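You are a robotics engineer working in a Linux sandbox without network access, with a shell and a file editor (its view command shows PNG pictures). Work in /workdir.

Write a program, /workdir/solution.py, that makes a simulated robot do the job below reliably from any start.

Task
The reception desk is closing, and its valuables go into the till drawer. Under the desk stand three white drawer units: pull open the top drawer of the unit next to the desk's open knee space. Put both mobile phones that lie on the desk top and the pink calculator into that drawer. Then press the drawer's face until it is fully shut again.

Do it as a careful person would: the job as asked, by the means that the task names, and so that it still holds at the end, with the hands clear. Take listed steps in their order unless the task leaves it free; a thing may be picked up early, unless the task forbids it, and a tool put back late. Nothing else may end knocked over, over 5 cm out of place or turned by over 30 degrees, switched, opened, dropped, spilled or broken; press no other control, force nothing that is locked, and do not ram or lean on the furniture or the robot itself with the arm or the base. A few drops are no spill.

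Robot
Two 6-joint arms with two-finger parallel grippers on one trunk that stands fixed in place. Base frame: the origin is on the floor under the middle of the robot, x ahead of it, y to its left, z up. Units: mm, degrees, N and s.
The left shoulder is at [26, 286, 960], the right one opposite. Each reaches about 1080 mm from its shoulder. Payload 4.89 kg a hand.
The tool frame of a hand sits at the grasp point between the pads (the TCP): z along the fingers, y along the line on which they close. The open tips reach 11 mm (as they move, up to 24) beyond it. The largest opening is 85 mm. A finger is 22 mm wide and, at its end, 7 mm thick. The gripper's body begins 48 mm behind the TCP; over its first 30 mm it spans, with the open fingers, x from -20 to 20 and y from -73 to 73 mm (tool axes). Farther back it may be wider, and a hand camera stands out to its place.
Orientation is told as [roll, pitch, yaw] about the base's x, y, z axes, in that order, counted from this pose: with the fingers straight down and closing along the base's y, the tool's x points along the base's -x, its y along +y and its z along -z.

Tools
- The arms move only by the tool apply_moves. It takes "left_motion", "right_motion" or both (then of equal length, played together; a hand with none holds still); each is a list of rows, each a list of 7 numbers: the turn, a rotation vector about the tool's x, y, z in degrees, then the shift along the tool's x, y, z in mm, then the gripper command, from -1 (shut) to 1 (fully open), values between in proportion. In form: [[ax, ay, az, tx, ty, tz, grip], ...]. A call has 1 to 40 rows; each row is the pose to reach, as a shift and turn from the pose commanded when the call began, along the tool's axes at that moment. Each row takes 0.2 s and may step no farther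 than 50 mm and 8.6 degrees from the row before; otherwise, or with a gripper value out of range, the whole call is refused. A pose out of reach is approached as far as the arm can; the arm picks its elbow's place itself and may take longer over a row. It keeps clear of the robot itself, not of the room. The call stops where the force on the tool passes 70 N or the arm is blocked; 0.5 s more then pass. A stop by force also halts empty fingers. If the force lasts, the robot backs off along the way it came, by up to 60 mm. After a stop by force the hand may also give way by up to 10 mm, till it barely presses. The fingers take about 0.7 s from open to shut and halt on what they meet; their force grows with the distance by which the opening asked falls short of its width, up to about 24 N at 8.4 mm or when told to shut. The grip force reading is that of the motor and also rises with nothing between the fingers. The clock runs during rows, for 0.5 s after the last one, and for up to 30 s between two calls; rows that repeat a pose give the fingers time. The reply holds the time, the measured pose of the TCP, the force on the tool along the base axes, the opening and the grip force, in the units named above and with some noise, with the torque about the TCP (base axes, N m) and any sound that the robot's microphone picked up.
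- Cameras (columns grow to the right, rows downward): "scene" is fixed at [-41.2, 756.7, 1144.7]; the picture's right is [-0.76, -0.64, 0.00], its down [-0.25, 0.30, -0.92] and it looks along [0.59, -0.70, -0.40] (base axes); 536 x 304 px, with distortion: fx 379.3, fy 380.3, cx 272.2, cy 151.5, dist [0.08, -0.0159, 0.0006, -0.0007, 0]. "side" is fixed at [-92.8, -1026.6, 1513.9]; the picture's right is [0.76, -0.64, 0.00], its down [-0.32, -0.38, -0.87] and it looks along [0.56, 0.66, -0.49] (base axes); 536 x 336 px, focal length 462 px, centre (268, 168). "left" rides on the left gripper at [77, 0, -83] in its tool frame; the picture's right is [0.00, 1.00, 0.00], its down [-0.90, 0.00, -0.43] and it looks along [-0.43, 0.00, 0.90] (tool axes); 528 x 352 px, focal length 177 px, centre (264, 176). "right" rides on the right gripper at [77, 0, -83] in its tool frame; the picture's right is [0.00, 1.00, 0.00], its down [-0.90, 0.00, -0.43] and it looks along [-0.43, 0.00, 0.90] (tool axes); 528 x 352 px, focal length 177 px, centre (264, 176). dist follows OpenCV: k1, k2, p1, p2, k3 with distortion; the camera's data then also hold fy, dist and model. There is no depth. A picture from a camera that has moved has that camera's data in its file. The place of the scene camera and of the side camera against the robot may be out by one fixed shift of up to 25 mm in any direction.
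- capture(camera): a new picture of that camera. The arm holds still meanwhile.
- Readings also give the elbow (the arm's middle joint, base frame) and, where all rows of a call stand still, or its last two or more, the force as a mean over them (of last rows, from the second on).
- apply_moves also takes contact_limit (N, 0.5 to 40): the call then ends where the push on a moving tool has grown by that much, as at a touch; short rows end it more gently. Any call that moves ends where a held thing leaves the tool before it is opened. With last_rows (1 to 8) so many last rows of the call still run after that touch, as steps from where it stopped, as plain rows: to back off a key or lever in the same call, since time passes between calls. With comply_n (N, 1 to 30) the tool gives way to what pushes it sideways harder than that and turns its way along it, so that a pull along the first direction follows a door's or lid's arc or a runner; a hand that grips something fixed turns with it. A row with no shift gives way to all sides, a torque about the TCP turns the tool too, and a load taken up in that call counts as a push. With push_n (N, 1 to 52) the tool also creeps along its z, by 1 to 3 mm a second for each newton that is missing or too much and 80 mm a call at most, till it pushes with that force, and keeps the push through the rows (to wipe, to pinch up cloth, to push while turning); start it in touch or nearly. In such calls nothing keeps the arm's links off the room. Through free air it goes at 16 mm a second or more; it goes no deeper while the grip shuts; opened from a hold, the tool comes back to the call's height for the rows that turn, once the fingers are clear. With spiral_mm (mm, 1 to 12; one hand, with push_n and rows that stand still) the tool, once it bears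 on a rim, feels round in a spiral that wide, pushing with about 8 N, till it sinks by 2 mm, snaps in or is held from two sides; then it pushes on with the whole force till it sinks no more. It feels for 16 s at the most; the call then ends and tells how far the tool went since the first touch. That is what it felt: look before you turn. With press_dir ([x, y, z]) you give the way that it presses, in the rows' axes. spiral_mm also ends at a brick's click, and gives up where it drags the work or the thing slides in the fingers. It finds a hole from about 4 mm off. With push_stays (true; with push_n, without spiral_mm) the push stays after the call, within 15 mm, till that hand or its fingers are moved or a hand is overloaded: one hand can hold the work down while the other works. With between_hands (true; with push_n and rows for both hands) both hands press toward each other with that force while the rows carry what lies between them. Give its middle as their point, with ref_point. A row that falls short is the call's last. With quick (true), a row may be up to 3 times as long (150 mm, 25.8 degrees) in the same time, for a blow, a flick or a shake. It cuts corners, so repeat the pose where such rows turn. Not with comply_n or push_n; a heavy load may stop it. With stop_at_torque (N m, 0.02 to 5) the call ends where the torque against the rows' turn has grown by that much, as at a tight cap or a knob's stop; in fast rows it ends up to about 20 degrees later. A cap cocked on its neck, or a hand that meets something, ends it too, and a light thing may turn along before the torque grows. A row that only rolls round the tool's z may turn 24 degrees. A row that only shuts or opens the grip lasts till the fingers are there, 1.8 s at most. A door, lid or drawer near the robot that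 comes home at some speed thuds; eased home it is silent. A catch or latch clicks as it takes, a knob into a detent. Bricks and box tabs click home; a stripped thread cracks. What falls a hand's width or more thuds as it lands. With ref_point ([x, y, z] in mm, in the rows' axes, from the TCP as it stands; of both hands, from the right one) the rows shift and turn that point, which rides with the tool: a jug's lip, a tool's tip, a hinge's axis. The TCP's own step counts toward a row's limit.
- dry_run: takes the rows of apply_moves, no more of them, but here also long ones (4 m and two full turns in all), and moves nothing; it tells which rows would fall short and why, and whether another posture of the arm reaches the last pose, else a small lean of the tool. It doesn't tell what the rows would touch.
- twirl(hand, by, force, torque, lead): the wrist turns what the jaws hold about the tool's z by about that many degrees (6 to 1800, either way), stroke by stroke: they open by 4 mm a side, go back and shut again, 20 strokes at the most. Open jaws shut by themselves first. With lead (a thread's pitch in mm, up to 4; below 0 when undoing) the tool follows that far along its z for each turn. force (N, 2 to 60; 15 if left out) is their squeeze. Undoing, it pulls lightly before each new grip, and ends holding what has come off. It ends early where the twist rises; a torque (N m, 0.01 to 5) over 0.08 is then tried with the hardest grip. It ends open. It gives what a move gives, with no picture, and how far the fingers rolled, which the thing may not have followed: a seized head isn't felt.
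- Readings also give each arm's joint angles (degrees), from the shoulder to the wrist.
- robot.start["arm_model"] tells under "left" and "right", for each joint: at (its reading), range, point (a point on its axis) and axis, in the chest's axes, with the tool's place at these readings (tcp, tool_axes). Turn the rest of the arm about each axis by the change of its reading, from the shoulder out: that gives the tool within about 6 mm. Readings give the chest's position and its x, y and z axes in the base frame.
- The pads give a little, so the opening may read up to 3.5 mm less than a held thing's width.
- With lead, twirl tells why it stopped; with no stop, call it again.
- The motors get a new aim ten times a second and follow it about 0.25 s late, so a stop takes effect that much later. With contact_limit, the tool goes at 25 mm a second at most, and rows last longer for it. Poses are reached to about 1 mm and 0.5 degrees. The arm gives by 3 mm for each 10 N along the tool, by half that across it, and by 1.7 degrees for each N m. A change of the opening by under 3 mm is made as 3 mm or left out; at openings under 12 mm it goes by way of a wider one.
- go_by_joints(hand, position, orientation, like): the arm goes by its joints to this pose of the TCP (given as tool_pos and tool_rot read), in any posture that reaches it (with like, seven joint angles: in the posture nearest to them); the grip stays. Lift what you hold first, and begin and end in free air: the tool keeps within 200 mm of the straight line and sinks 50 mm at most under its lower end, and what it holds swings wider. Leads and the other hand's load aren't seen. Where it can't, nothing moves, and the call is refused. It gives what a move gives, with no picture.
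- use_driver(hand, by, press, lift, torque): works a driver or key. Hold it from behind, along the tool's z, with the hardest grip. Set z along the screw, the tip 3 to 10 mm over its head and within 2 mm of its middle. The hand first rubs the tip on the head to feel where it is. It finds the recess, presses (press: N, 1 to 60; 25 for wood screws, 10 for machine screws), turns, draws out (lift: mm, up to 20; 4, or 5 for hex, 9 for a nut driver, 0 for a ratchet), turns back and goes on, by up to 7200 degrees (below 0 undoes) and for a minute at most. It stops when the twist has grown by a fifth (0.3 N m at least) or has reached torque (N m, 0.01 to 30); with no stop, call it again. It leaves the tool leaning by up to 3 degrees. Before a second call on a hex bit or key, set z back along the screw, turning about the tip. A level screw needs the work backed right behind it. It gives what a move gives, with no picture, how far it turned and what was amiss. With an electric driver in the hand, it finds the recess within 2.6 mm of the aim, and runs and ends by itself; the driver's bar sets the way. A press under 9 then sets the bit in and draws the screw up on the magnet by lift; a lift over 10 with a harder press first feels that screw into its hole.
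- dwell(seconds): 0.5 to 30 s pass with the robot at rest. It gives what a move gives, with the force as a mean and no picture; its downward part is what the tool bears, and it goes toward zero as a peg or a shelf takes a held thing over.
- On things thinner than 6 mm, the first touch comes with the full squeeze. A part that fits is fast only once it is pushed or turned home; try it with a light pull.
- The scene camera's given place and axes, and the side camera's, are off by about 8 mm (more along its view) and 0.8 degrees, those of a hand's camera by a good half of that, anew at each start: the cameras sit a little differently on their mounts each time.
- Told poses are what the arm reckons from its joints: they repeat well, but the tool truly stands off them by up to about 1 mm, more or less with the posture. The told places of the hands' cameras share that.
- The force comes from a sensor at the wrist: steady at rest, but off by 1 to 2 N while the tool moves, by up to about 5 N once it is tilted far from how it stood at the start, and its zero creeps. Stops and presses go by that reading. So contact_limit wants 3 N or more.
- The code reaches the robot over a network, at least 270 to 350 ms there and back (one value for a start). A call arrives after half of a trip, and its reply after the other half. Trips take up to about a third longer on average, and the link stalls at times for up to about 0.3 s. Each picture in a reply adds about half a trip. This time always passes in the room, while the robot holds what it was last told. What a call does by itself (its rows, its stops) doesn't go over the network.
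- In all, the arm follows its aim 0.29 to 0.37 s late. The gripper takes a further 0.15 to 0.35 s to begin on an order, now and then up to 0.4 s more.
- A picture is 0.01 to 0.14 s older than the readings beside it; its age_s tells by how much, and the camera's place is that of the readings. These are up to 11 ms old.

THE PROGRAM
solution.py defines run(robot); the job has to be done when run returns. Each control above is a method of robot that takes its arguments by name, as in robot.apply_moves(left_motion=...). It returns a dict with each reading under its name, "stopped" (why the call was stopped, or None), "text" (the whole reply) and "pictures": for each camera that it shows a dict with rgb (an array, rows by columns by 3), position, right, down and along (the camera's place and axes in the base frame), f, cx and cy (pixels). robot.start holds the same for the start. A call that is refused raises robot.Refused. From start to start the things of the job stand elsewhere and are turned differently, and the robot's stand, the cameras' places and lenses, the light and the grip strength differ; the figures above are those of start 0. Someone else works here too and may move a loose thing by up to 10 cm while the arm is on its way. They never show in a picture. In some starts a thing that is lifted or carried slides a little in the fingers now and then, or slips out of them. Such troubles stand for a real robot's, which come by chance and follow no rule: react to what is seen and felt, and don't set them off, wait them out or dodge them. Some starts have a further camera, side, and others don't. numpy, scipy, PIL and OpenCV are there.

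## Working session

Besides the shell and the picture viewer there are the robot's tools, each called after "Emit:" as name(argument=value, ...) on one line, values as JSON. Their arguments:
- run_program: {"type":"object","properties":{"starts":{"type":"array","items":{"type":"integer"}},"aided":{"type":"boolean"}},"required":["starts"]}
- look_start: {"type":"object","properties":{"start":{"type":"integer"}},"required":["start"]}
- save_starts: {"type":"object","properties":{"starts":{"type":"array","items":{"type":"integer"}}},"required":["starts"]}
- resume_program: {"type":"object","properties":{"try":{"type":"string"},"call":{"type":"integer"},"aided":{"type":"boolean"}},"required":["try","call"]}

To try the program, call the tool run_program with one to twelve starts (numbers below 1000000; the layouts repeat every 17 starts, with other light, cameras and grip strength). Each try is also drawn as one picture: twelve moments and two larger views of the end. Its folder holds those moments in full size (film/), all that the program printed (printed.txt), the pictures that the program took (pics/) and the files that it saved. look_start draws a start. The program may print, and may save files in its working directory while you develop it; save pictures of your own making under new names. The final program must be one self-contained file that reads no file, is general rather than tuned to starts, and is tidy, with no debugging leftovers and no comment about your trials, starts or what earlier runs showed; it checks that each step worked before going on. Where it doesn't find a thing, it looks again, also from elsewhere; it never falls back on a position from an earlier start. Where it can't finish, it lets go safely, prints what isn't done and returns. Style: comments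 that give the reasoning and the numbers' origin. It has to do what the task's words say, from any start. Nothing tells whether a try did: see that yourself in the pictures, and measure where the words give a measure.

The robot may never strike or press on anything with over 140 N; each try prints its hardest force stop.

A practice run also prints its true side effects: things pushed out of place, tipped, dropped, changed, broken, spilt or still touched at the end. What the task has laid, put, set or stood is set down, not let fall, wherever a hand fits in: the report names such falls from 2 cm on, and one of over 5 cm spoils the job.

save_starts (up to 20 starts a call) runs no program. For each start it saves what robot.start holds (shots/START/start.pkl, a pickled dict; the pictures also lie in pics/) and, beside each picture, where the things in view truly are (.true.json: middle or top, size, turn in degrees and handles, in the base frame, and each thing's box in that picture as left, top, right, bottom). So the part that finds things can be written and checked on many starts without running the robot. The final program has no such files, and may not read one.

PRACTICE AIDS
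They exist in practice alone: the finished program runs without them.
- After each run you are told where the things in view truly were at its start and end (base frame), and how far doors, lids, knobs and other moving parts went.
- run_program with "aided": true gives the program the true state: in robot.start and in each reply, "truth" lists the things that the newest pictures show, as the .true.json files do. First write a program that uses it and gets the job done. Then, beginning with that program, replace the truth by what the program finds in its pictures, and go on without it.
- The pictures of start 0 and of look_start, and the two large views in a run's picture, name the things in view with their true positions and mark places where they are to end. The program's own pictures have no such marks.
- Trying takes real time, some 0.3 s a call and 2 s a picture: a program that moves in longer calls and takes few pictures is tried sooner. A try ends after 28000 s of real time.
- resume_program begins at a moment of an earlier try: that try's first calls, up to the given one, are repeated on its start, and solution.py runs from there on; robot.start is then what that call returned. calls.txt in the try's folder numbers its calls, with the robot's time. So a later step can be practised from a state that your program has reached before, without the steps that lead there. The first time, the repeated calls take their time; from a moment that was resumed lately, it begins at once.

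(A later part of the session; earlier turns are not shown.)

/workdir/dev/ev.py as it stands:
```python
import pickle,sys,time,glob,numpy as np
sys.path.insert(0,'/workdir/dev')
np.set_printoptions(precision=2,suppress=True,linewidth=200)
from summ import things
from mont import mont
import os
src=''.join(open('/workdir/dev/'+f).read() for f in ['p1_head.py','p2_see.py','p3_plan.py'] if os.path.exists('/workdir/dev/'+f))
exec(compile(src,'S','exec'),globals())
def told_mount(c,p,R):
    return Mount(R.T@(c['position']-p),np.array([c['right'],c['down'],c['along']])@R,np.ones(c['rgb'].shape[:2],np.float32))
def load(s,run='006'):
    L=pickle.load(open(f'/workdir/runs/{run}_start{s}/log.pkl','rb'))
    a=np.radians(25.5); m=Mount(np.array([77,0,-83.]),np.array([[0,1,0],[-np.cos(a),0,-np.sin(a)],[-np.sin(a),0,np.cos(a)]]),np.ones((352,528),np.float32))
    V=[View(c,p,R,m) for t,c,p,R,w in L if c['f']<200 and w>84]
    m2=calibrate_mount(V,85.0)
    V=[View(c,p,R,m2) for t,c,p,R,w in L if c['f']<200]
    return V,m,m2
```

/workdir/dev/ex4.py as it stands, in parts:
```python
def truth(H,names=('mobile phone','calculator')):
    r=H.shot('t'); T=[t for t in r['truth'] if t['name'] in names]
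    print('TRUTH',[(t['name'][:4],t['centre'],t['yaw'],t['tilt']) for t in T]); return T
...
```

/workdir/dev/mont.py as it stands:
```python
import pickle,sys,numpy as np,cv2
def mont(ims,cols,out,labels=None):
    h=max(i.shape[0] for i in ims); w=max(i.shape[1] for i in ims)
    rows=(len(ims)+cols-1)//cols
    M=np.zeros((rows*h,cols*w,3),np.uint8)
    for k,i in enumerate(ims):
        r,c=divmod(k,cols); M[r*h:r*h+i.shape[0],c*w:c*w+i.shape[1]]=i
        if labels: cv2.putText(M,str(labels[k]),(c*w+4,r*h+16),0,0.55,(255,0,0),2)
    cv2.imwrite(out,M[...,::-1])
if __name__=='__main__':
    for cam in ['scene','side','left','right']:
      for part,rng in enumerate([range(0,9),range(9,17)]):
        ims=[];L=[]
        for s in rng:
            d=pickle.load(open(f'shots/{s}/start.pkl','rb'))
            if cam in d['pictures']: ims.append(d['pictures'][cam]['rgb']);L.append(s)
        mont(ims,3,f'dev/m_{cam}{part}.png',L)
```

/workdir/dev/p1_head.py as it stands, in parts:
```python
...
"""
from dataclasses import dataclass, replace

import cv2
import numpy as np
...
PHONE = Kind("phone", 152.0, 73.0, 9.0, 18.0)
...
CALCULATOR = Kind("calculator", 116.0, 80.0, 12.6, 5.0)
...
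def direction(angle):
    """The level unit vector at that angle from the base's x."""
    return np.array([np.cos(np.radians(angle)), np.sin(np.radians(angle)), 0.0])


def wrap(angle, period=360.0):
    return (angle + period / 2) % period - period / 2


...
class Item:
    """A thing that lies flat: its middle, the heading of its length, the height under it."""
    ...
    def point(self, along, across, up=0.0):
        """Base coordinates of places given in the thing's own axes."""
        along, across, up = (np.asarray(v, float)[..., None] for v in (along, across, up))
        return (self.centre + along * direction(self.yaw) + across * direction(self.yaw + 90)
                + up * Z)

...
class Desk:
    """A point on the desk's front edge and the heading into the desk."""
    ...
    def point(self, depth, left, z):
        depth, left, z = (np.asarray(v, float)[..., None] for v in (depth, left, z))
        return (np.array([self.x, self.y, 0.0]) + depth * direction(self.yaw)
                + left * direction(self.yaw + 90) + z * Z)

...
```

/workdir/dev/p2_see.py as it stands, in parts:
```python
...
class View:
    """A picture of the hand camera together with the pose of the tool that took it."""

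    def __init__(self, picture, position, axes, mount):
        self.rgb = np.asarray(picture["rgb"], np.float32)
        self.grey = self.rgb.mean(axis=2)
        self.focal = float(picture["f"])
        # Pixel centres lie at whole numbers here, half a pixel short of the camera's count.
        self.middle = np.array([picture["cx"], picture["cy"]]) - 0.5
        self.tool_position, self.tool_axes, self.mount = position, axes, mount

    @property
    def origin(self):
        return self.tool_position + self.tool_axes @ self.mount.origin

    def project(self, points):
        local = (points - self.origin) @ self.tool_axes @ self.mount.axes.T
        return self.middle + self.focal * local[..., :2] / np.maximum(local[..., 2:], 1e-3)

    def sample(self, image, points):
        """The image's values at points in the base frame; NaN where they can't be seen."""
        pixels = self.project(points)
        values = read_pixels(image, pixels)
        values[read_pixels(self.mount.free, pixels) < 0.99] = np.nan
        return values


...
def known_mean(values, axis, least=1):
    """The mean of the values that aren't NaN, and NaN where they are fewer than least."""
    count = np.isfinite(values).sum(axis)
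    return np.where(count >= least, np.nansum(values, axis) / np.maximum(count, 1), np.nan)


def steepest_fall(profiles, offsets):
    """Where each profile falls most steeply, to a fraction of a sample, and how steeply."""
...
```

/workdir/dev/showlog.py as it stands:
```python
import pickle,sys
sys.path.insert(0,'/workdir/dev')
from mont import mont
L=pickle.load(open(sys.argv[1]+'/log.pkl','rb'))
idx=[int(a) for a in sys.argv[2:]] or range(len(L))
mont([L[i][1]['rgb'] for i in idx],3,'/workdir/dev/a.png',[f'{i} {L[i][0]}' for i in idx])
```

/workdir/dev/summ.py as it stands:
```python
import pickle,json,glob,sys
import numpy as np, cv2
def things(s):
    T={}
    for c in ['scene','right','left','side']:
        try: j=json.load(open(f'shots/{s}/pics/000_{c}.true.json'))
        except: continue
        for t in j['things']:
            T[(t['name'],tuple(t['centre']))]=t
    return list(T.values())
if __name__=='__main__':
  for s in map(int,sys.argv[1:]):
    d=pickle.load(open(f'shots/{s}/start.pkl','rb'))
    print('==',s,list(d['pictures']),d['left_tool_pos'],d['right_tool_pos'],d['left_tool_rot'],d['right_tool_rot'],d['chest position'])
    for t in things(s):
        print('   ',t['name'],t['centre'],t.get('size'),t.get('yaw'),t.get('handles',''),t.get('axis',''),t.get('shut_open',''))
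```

View /workdir/dev/a.png

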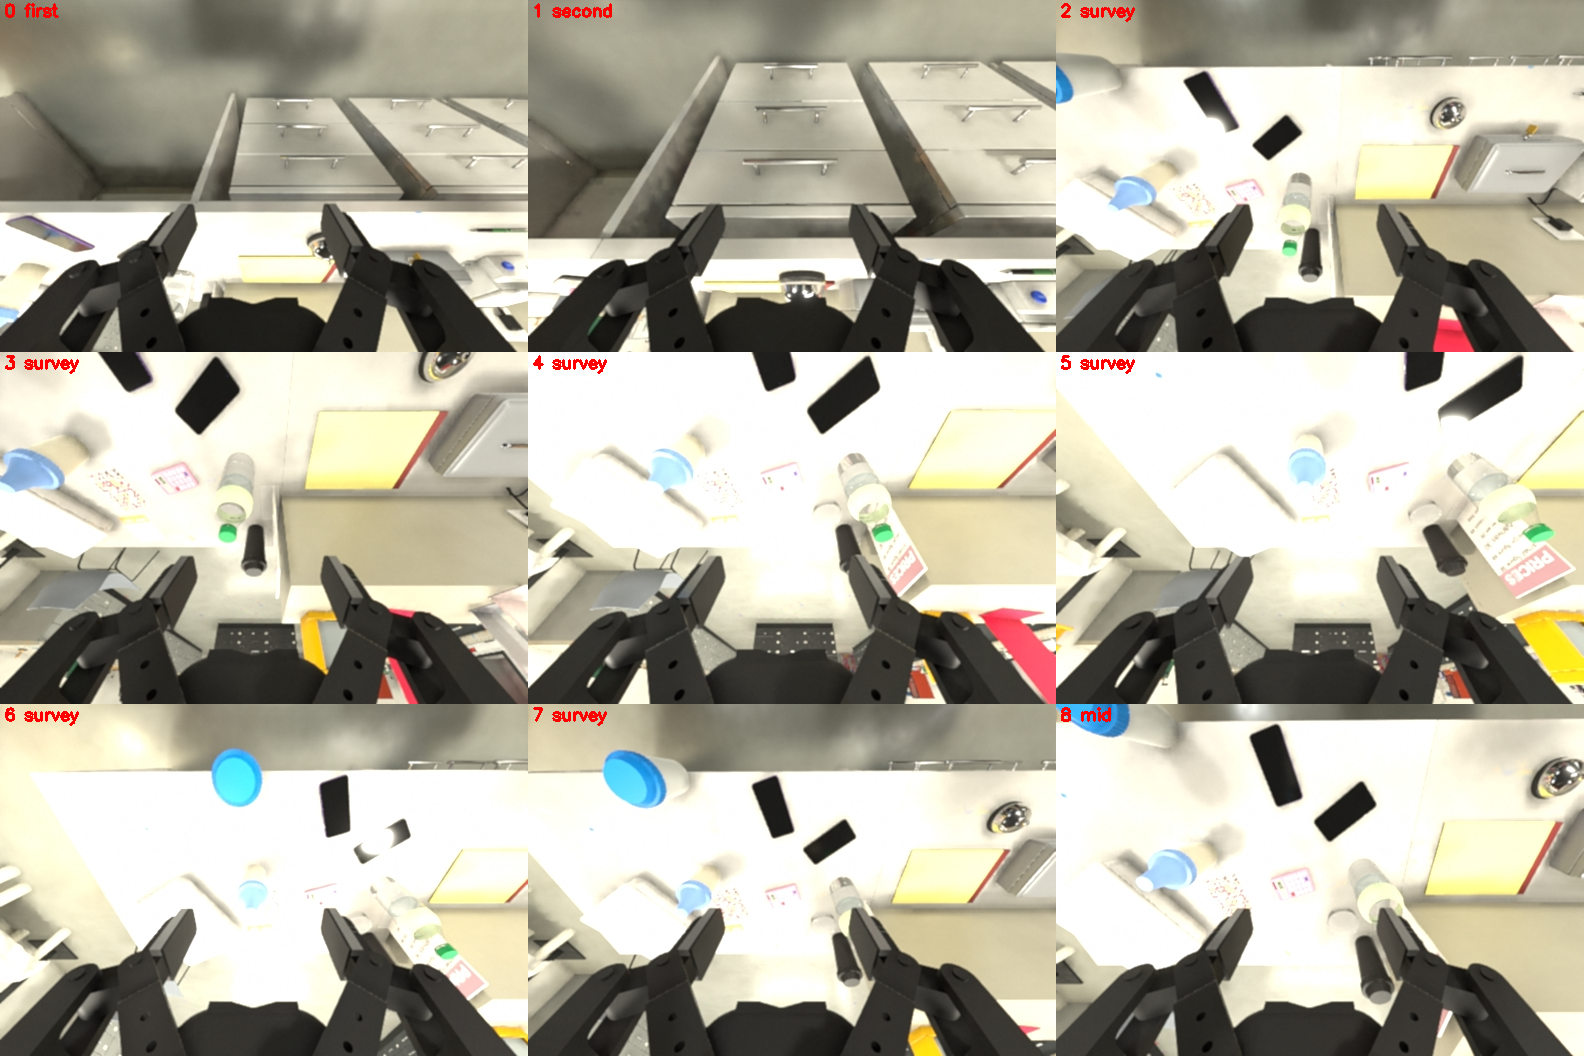

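```bash
cd /workdir && cat > dev/t3.py <<'EOF'
exec(open('/workdir/dev/ev.py').read())
import warnings; warnings.simplefilter('ignore')
ims=[]
for s in range(9):
    V,m,m2=load(s)
    T,h=pickle.load(open(f'runs/006_start{s}/truth.pkl','rb'))
    d=Desk(h[0]+18,h[1],0)
    dep,left=np.meshgrid(np.arange(620,-20,-2.),np.arange(-50,-1050,-2.),indexing='ij')
    G=d.point(dep,left,740)
    S=np.stack([v.sample(v.rgb,G) for v in V[2:9]])
    M=np.nan_to_num(np.nanmedian(S,0))
    ims.append(M.astype(np.uint8))
mont(ims,3,'dev/a.png',list(range(9)))
EOF
python3 dev/t3.py
```

```text
(no output)
```

View /workdir/dev/a.png

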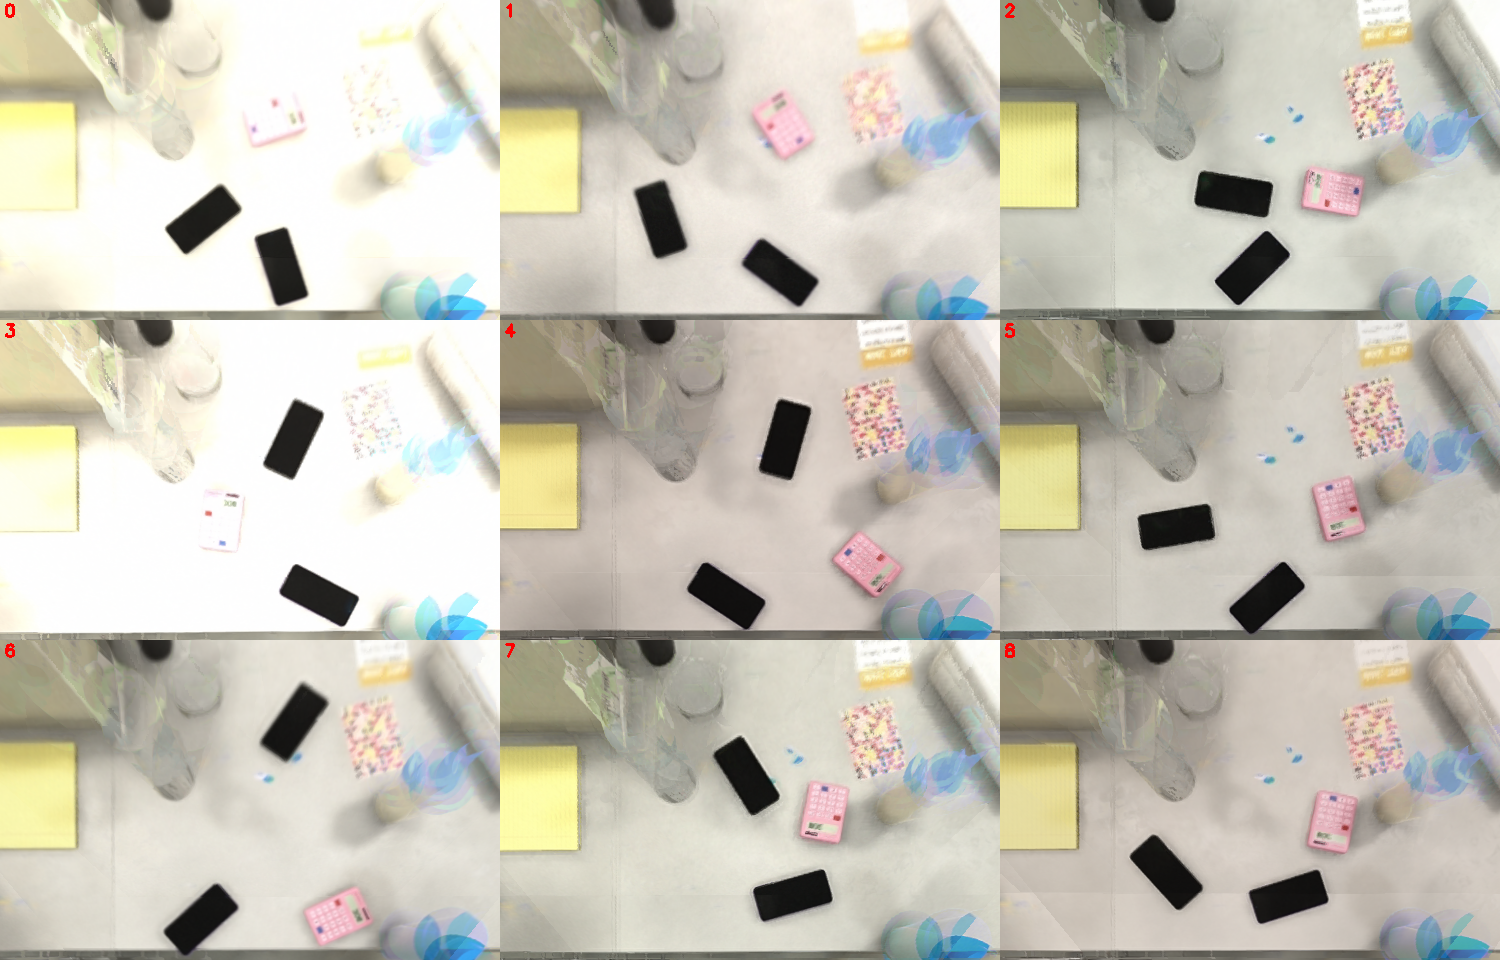

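```bash
cd /workdir && python3 dev/showlog.py runs/006_start3 2 3 4 6 7 8 && cp dev/a.png dev/b.png && python3 - <<'EOF'
import pickle
L=pickle.load(open('runs/005_start0/log.pkl','rb'))
for i,l in enumerate(L): print(i,l[0],l[2],l[4])
L=pickle.load(open('runs/005_start13/log.pkl','rb'))
for i,l in enumerate(L): print(i,l[0],l[2],l[4])
EOF
python3 dev/showlog.py runs/005_start0; cat dev/ex4.py
```

```text
0 t [ 799.3 -399.9 1079.7] 0.0
1 t [1024.9 -368.3  793.1] 0.0
2 t [ 965.5 -371.7  768.8] 0.0
3 s [ 965.5 -371.7  768.8] 0.0
4 t [ 936.1 -373.5  768.5] 0.0
5 t [ 850.3 -399.7  948.3] 85.1
6 t [ 737.7 -383.4  827.5] 85.1
7 t [ 737.4 -383.7  787.9] 85.1
8 t [ 737.7 -383.6  763.2] 85.1
9 t [ 737.5 -383.5  744.2] 85.1
10 t [ 737.2 -383.2  745.2] 73.3
11 t [ 737.6 -383.8  774.3] 73.3
12 t [ 737.8 -383.8  745.4] 73.3
13 t [ 737.8 -383.8  745.4] 85.1
14 t [ 736.6 -382.9  950. ] 85.1
15 t [ 942.8 -371.   829.9] 85.1
16 t [ 942.7 -371.3  790. ] 85.1
17 t [ 942.5 -371.5  764.5] 85.1
18 t [ 942.4 -371.2  745.8] 85.1
19 t [ 942.4 -371.2  746.3] 79.9
20 t [ 942.  -371.3  776.1] 79.9
21 t [ 942.3 -371.5  746.6] 79.9
22 t [ 942.3 -371.4  746.6] 85.1
23 t [ 943.1 -371.9  950.3] 85.1
0 t [ 799.9 -400.3 1079.8] 0.0
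1 t [1086.5 -348.2  793.8] 0.0
2 t [1027.1 -352.2  778.9] 0.0
3 s [1027.1 -352.2  778.9] 0.0
4 t [ 997.4 -354.8  766. ] 0.0
5 t [ 850.3 -400.1  950. ] 84.8
6 t [ 763.1 -299.2  830.8] 85.3
7 t [ 762.8 -298.6  791.2] 85.3
8 t [ 763.1 -299.   766. ] 85.3
9 t [ 763.  -299.   749.8] 85.3
10 t [ 764.5 -298.4  763.3] 5.7
11 t [ 763.4 -299.2  779.5] 0.0
12 t [ 763.4 -298.9  763. ] 0.0
13 t [ 763.6 -299.1  763.2] 84.5
14 t [ 763.  -298.9  950. ] 85.3
15 t [ 861.2 -488.5  830.9] 85.3
16 t [ 860.8 -488.2  790.6] 85.3
17 t [ 860.7 -488.1  766. ] 85.3
18 t [ 860.7 -488.4  746.9] 85.3
19 t [ 860.8 -488.4  747.3] 80.1
20 t [ 860.2 -488.1  776.7] 80.1
21 t [ 860.5 -488.9  747.4] 80.1
22 t [ 860.6 -488.8  747.4] 85.3
23 t [ 860.5 -487.2  949.9] 85.3
def truth(H,names=('mobile phone','calculator')):
    r=H.shot('t'); T=[t for t in r['truth'] if t['name'] in names]
    print('TRUTH',[(t['name'][:4],t['centre'],t['yaw'],t['tilt']) for t in T]); return T
def run(robot):
    L=Hand(robot,'left'); H=Hand(robot,'right')
    L.go([((L.p[0],L.p[1],1100),DOWN),((450,700,1100),DOWN)])
    H.go([((H.p[0],H.p[1],1080),DOWN),((800,-400,1080),DOWN)],grip=-1)
    T=truth(H); far=max(T,key=lambda t:t['centre'][0]); c=np.array(far['centre']); top=far['foot_top_z'][1]
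    u=c-[60,-420,0]; u[2]=0; u/=np.linalg.norm(u); yaw=np.degrees(np.arctan2(u[1],u[0]))
    th=28 if far['name']!='calculator' else 18
    R=rot(Z,yaw)@rot(Y,-th)@DOWN
    tip=R@[11,0,24]
    a=c-u*(20 if far['name']!='calculator' else 10); a[2]=top
    H.go([(a-tip+Z*120-u*60,R),(a-tip+Z*20,R)]); truth(H)
    H.go([(a-tip-Z*8,R)],step=3,contact_limit=4)
    H.go([(H.cp-Z*1.5,R)],hold=3)
    H.go([(H.cp-u*60,R)],step=8,hold=2); truth(H); H.shot('s','side')
    H.go([(H.cp-u*30,R)],step=8,hold=2,push_n=6,press_dir=[float(v) for v in R.T@-Z]); truth(H)
    H.go([(H.cp+Z*60,R),((850,-400,950),DOWN)],grip=1)
    T=truth(H)
    for t in sorted(T,key=lambda t:t['centre'][0])[:1]+[t for t in T if t['name']=='calculator']:
        c=np.array(t['centre']); yaw=(t['yaw']-90+90)%180-90; R=rpy2R([0,0,yaw])
        H.go([((c[0],c[1],950),R),((c[0],c[1],830),R)],grip=1); truth(H)
        H.go([((c[0],c[1],790),R)]); truth(H)
        H.go([((c[0],c[1],765),R)]); truth(H)
        H.go([((c[0],c[1],746.3),R)],step=4,contact_limit=5); truth(H)
        H.go([(H.cp,R)],grip=-1); truth(H)
        H.go([(H.cp+Z*30,R)],step=10,hold=3); truth(H)
        H.go([(H.cp-Z*35,R)],step=3,contact_limit=4); truth(H)
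        H.go([(H.cp,R)],grip=1); truth(H)
        H.go([((c[0],c[1],950),R)]); truth(H)
    dump()
```

View /workdir/dev/b.png

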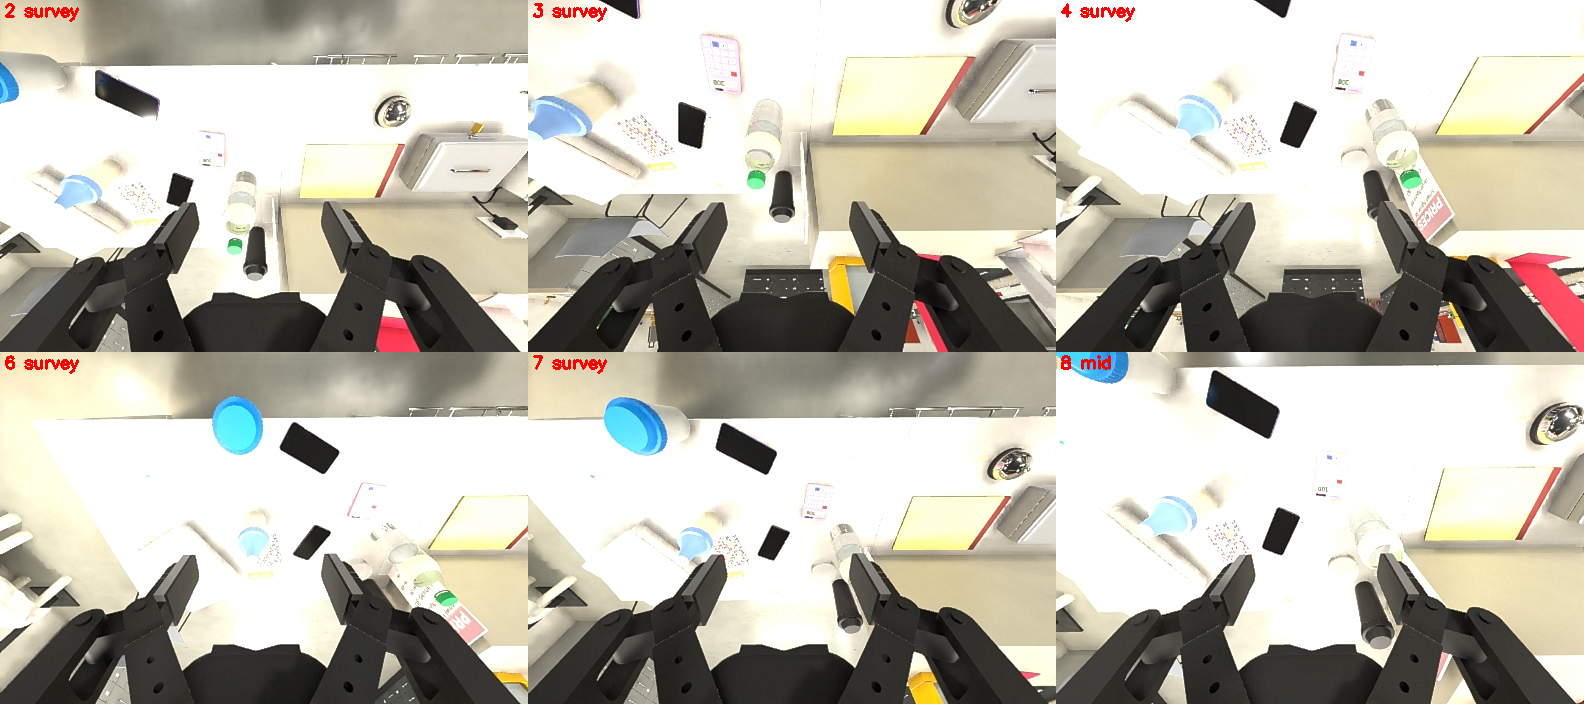

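View /workdir/dev/a.png

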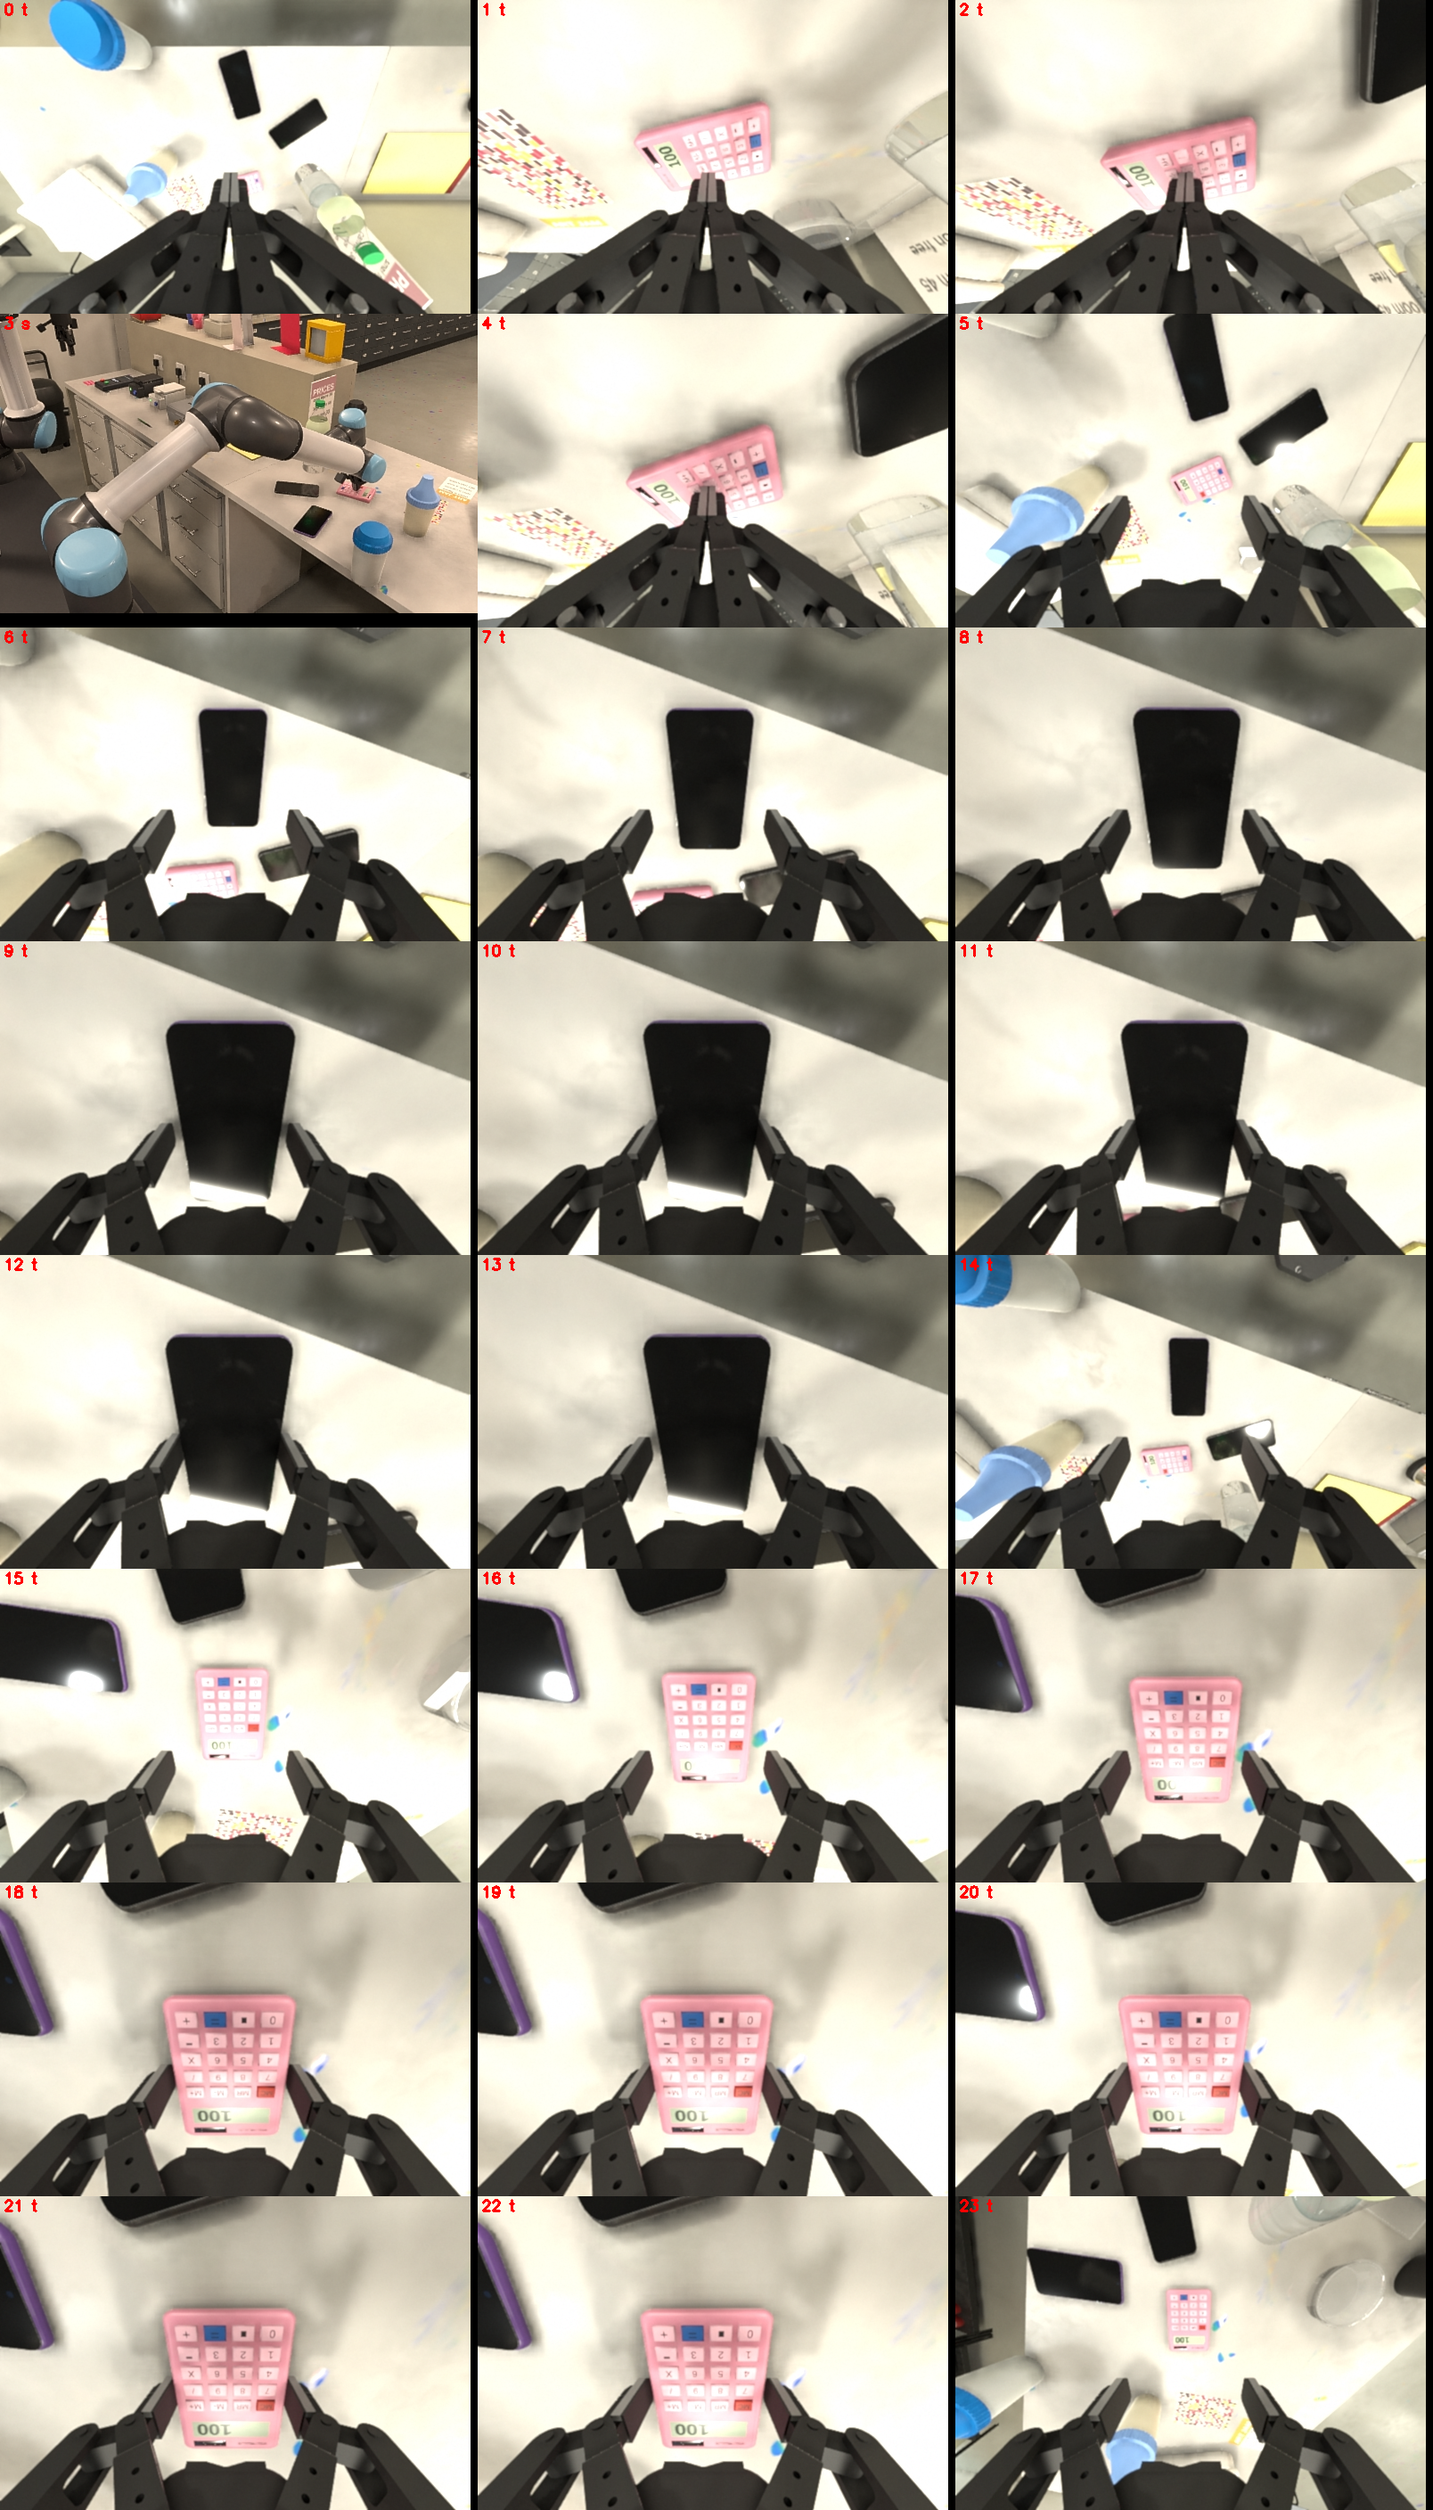

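```bash
cd /workdir && cat > dev/t3.py <<'EOF'
exec(open('/workdir/dev/ev.py').read())
import warnings; warnings.simplefilter('ignore')
ims=[]
for s in range(9):
    V,m,m2=load(s)
    T,h=pickle.load(open(f'runs/006_start{s}/truth.pkl','rb'))
    d=Desk(h[0]+18,h[1],0)
    c=[t for t in T if t['name']=='calculator'][0]
    it=Item(CALCULATOR,c['centre'][0],c['centre'][1],c['yaw']+90,730)
    a,b=np.mgrid[-55:56:2,-38:39:2]
    def avg(P): return np.nanmean(np.stack([v.sample(v.rgb,P) for v in V[2:9]]).reshape(-1,3),0)
    sheet=Item(CALCULATOR,1078,h[1]-800,10,730)
    print(s,'calc',avg(it.point(a,b,12)).round(),'sheet',avg(sheet.point(a,b,0)).round(),'desk',avg(d.point(100+a,-200+b,730)).round())
    dep,left=np.meshgrid(np.arange(620,-20,-2.),np.arange(-50,-1050,-2.),indexing='ij')
    G=d.point(dep,left,742)
    S=np.stack([v.sample(v.rgb,G) for v in V[2:9]])
    w=np.nanmedian(S.reshape(-1,3),0); S=S/w
    r,g,b=np.moveaxis(S,-1,0)
    f=np.minimum(r-g,(r-g)+2*(b-g))/np.maximum(r,0.4)
    f=np.minimum(f,2*(r-b)+(r-g))
    M=np.nan_to_num(np.nanmean(np.clip(f/0.12,0,1),0))
    ims.append(np.dstack([np.clip(M*255,0,255)]*3).astype(np.uint8))
mont(ims,3,'dev/a.png',list(range(9)))
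EOF
python3 dev/t3.py
```

```text
0 calc [252. 244. 244.] sheet [250. 249. 240.] desk [254. 253. 242.]
1 calc [244. 204. 211.] sheet [242. 218. 204.] desk [211. 205. 194.]
2 calc [225. 182. 190.] sheet [217. 197. 184.] desk [201. 201. 189.]
3 calc [249. 245. 246.] sheet [244. 241. 237.] desk [255. 255. 255.]
4 calc [217. 165. 174.] sheet [214. 183. 171.] desk [184. 174. 165.]
5 calc [210. 167. 175.] sheet [209. 184. 174.] desk [199. 195. 184.]
6 calc [229. 184. 192.] sheet [228. 207. 196.] desk [217. 213. 201.]
7 calc [231. 191. 196.] sheet [221. 199. 184.] desk [209. 207. 193.]
8 calc [217. 173. 180.] sheet [213. 186. 176.] desk [208. 199. 188.]
```

View /workdir/dev/a.png

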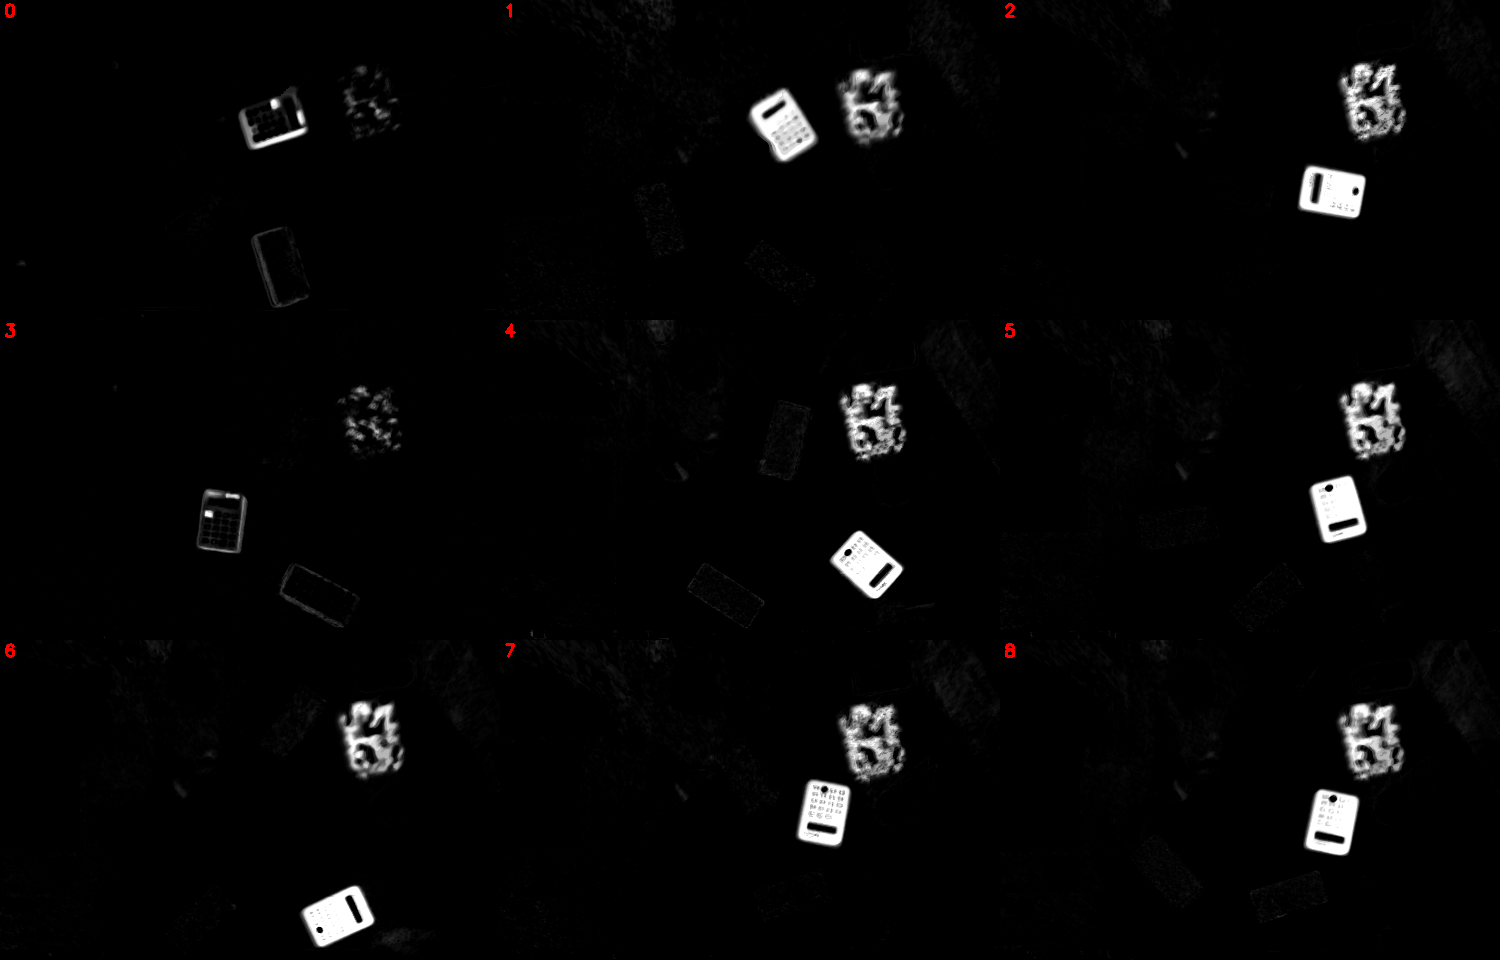

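```bash
cd /workdir && python3 - <<'EOF'
s=open('dev/p2_see.py').read()
s=s.replace('''    @property
    def origin(self):
        return self.tool_position''','''    @cached_property
    def colour(self):
        """The picture over the colour of its light ground, which is white desk or drawer."""
        pixels, grey = self.rgb[self.mount.free > 0], self.grey[self.mount.free > 0]
        return self.rgb / np.median(pixels[grey >= np.percentile(grey, 55)], axis=0)

    def likeness(self, kind):
        """How much each pixel looks like that kind of thing: 0 or less not, 1 or more fully."""
        red, green, blue = np.moveaxis(self.colour, 2, 0)
        if kind is PHONE:  # its glass has a tenth of the ground's brightness, a shadow a half
            return (0.4 - (red + green + blue) / 3) / 0.2
        # Pink has more red than green, and neither as little blue as orange nor as much as
        # violet.  In glaring light a third of its usual 0.3 is all that is left.
        pink = red - green + 2 * np.minimum(0, np.minimum(blue - green, red - blue))
        return pink / np.maximum(red, 0.4) / 0.12

    @property
    def origin(self):
        return self.tool_position''')
s+='''

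def band_kernel(kind, yaw, inner, outer, cell):
    """The cells that lie between two distances from the outline (outside counts positive)."""
    reach = int((np.hypot(kind.length, kind.width) / 2 + outer + 8) / cell)
    grid = np.moveaxis(np.mgrid[-reach:reach + 1, -reach:reach + 1], 0, -1) * cell
    beyond = np.maximum(np.abs(grid @ direction(yaw)[:2]) - kind.length / 2,
                        np.abs(grid @ direction(yaw + 90)[:2]) - kind.width / 2)
    kernel = np.clip(np.minimum(beyond - inner, outer - beyond) / cell + 0.5, 0, 1)
    return np.float32(kernel / kernel.sum())


def search(views, kind, level, low, high, cell=3.0):
    """Places for a thing with its middle in a box (x, y), as (score, item), the best first.

    All pictures are laid onto the plane of the thing's top.  A place scores by how much more
    the band inside its outline looks like the thing than the band around it.  For the
    calculator that band is only the rim, which stays pink when its top is burnt out to white.
    """
    margin = 110.0  # half a phone's diagonal and the outer band
    x, y = np.meshgrid(*(np.arange(a - margin, b + margin, cell) for a, b in zip(low, high)),
                       indexing="ij")
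    plane = np.dstack([x, y, np.full_like(x, level + kind.thickness)])
    like = known_mean(np.stack([v.sample(np.clip(v.likeness(kind), 0, 1), plane)
                                for v in views]), 0)
    seen, like = np.float32(np.isfinite(like)), np.float32(np.nan_to_num(like))

    def band_mean(yaw, inner, outer):
        kernel = band_kernel(kind, yaw, inner, outer, cell)
        share = cv2.filter2D(seen, -1, kernel)
        return cv2.filter2D(like, -1, kernel) / np.maximum(share, 0.6)  # unseen isn't liked

    yaws = np.arange(-90, 90, 5.0)
    rim = 20.0 if kind is PHONE else 8.0
    scores = np.stack([band_mean(yaw, -rim, 0) - band_mean(yaw, 4, 14) for yaw in yaws])
    best = scores.max(axis=0)
    best[(x < low[0]) | (x > high[0]) | (y < low[1]) | (y > high[1])] = 0
    found = []
    while best.max() > 0.08 and len(found) < 5:
        i = np.unravel_index(best.argmax(), best.shape)
        item = Item(kind, x[i], y[i], yaws[scores[:, i[0], i[1]].argmax()], level)
        found.append((float(best[i]), item))
        best[np.hypot(x - item.x, y - item.y) < kind.width - 5] = 0  # no two lie closer
    return found


def fit_outline(view, item):
    """Fit the thing's rectangle to the edges in one close picture; None if they aren't there."""
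    kind = item.kind
    steps = np.linspace(-1, 1, 14)
    half = np.array([kind.length, kind.width]) / 2
    normal = np.repeat([[0, 1], [0, -1], [1, 0], [-1, 0]], len(steps), axis=0)
    # The round corners take 12 mm from each end of a side.
    place = normal * half + np.tile(steps, 4)[:, None] * np.abs(normal[:, ::-1]) * (half - 12)
    like = view.likeness(kind)
    for reach in (9.0, 6.0, 5.0):
        offsets = np.linspace(-reach, reach, 41)
        outward = item.point(*normal.T) - item.centre
        # Of a side that faces the camera the foot makes the outline, of the others the top.
        facing = ((view.origin - item.point(*place.T)) * outward).sum(axis=1) > 0
        points = item.point(*place.T, np.where(facing, 1.0, kind.thickness - 1.0))
        profiles = view.sample(like, points[:, None] + offsets[:, None] * outward[:, None])
        if kind is CALCULATOR:
            profiles = np.maximum(profiles, 0)
        found, _ = steepest_fall(profiles, offsets)
        inside = np.where(offsets < found[:, None], profiles, -np.inf).max(axis=1)
        outside = np.where(offsets > found[:, None], profiles, np.inf).min(axis=1)
        usable = (inside > 0.4) & (inside - outside > 0.4) & (outside < 0.6 * inside)
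        if usable.sum() < 16:
            return None
        # Columns: shift along, shift across, turn in degrees, growth of the whole outline.
        turn = np.radians(normal[:, 1] * place[:, 0] - normal[:, 0] * place[:, 1])
        effect = np.c_[normal, turn, np.ones(len(turn))]
        fit = least_squares(lambda v: np.r_[(effect @ v - found)[usable], 0.3 * v[3]],
                            np.zeros(4), loss="cauchy", f_scale=reach / 10)
        agree = usable & (np.abs(effect @ fit.x - found) < 1.2)
        x, y, _ = item.point(*fit.x[:2])
        item = replace(item, x=x, y=y, yaw=item.yaw + fit.x[2])
    sides = agree.reshape(4, -1).sum(axis=1)
    DEBUG.append((sides, fit.x[3]))
    if min(sides[:2]) < 4 or max(sides[2:]) < 5 or sides.sum() < 22 or abs(fit.x[3]) > 3:
        return None
    return item
'''
open('dev/p2_see.py','w').write(s)
s=open('dev/p1_head.py').read()
s=s.replace("from dataclasses import dataclass, replace\n","from dataclasses import dataclass, replace\nfrom functools import cached_property\n")
open('dev/p1_head.py','w').write(s)
EOF
echo "DEBUG=[]" >> dev/ev.py
cat > dev/t4.py <<'EOF'
exec(open('/workdir/dev/ev.py').read())
for s in range(9):
    V,m,m2=load(s)
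    T,h=pickle.load(open(f'runs/006_start{s}/truth.pkl','rb'))
    e=h[0]+18
    for kind,name in((PHONE,'mobile phone'),(CALCULATOR,'calculator')):
        t0=time.time()
        F=search(V[2:8],kind,730,(e,h[1]-1100),(e+600,h[1]))
        tr=[t for t in T if t['name']==name]
        out=[]
        for sc,it in F:
            t=min(tr,key=lambda t:np.hypot(t['centre'][0]-it.x,t['centre'][1]-it.y))
            out.append(f"{sc:.2f}({it.x-t['centre'][0]:.0f},{it.y-t['centre'][1]:.0f},{wrap(it.yaw-90-t['yaw'],180):.0f})")
        print(s,kind.name[:4],*out,round(time.time()-t0,1))
EOF
python3 dev/t4.py; grep -h TRUTH runs/005_start0/printed.txt | sed -n '5,9p;15,19p'
```

```text
0 phon 0.70(1,0,-3) 0.62(1,-1,2) 0.31(-65,-18,-3) 0.29(-44,50,7) 0.26(67,18,-3) 0.7
0 calc 0.40(-6,3,2) 0.18(-66,-42,2) 0.11(-87,30,-3) 0.10(-312,-21,-88) 0.09(30,-63,17) 0.7
1 phon 0.72(-6,-3,2) 0.69(-7,-3,1) 0.31(-73,-24,-4) 0.30(-51,-54,-8) 0.28(36,51,2) 0.7
1 calc 0.71(-10,-1,2) 0.34(32,-175,-38) 0.16(53,41,2) 0.16(-73,-43,2) 0.11(134,-181,-33) 0.7
2 phon 0.85(1,0,1) 0.75(-1,-2,0) 0.35(-44,51,-4) 0.33(46,-51,-4) 0.32(-13,-71,0) 0.7
2 calc 0.85(-2,2,0) 0.31(181,-79,-85) 0.20(-14,-73,0) 0.18(25,80,-85) 0.13(70,-25,-85) 0.7
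3 phon 0.78(-2,1,1) 0.77(-1,-1,-2) 0.33(-65,28,6) 0.32(-34,-61,-2) 0.32(32,59,-2) 0.7
3 calc 0.28(-5,-5,3) 0.10(199,-299,3) 0.10(-143,-179,68) 0.10(82,-29,-87) 0.7
4 phon 0.88(-2,-2,1) 0.86(1,-4,-2) 0.35(64,-20,1) 0.35(-38,-61,-2) 0.35(-68,16,1) 0.7
4 calc 0.85(-2,-3,2) 0.32(289,-12,-53) 0.19(49,54,2) 0.18(-68,-54,87) 0.12(391,-18,-48) 0.7
5 phon 0.84(0,-3,-2) 0.78(0,-6,1) 0.34(-45,48,3) 0.34(-12,63,1) 0.34(45,-54,-2) 0.7
5 calc 0.83(-1,-3,1) 0.37(182,-69,-19) 0.19(-82,-9,-89) 0.18(71,18,1) 0.13(284,-72,-14) 0.7
6 phon 0.78(1,-1,-2) 0.73(1,2,0) 0.31(46,-52,-2) 0.30(-41,53,-7) 0.29(-56,41,0) 0.7
6 calc 0.86(2,2,0) 0.40(359,-64,60) 0.23(35,-67,0) 0.21(-31,71,0) 0.15(461,-70,65) 0.7
7 phon 0.85(-5,-1,3) 0.80(-3,-2,-1) 0.35(-62,-40,3) 0.34(55,32,-2) 0.32(-21,64,-1) 0.7
7 calc 0.83(-4,-1,1) 0.29(143,-94,6) 0.19(-100,17,1) 0.18(68,-22,-9) 0.11(26,68,-89) 0.7
8 phon 0.81(0,-3,3) 0.79(2,-2,-3) 0.36(-51,-48,3) 0.32(-16,64,-3) 0.31(51,42,-2) 0.7
8 calc 0.85(-1,-1,2) 0.35(164,-76,7) 0.19(-97,20,2) 0.18(77,-19,-3) 0.13(29,68,-88) 0.7
TRUTH [('mobi', [833.0, -226.0, 734.0], 38.0, 0), ('mobi', [737.0, -383.0, 734.0], -72.0, 0), ('calc', [943.0, -372.0, 738.0], -155.0, 0)]
TRUTH [('mobi', [833.0, -226.0, 734.0], 38.0, 0), ('mobi', [737.0, -383.0, 734.0], -72.0, 0), ('calc', [943.0, -372.0, 738.0], -155.0, 0)]
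TRUTH [('mobi', [833.0, -226.0, 734.0], 38.0, 0), ('mobi', [737.0, -383.0, 734.0], -72.0, 0), ('calc', [943.0, -372.0, 738.0], -155.0, 0)]
TRUTH [('mobi', [833.0, -226.0, 734.0], 38.0, 0), ('mobi', [737.0, -383.0, 734.0], -72.0, 0), ('calc', [943.0, -372.0, 738.0], -155.0, 0)]
TRUTH [('mobi', [833.0, -226.0, 734.0], 38.0, 0), ('mobi', [737.0, -383.0, 734.0], -72.0, 0), ('calc', [943.0, -372.0, 738.0], -155.0, 0)]
TRUTH [('mobi', [833.0, -226.0, 734.0], 38.0, 0), ('mobi', [737.0, -384.0, 734.0], -72.0, 0), ('calc', [943.0, -372.0, 738.0], -155.0, 0)]
TRUTH [('mobi', [833.0, -226.0, 734.0], 38.0, 0), ('mobi', [737.0, -384.0, 734.0], -72.0, 0), ('calc', [943.0, -372.0, 738.0], -155.0, 0)]
TRUTH [('mobi', [833.0, -226.0, 734.0], 38.0, 0), ('mobi', [737.0, -384.0, 734.0], -72.0, 0), ('calc', [943.0, -372.0, 738.0], -155.0, 0)]
TRUTH [('mobi', [833.0, -226.0, 734.0], 38.0, 0), ('mobi', [737.0, -384.0, 734.0], -72.0, 0), ('calc', [943.0, -372.0, 738.0], -155.0, 0)]
TRUTH [('mobi', [833.0, -226.0, 734.0], 38.0, 0), ('mobi', [737.0, -384.0, 734.0], -72.0, 0), ('calc', [942.0, -372.0, 738.0], -155.0, 0)]
```

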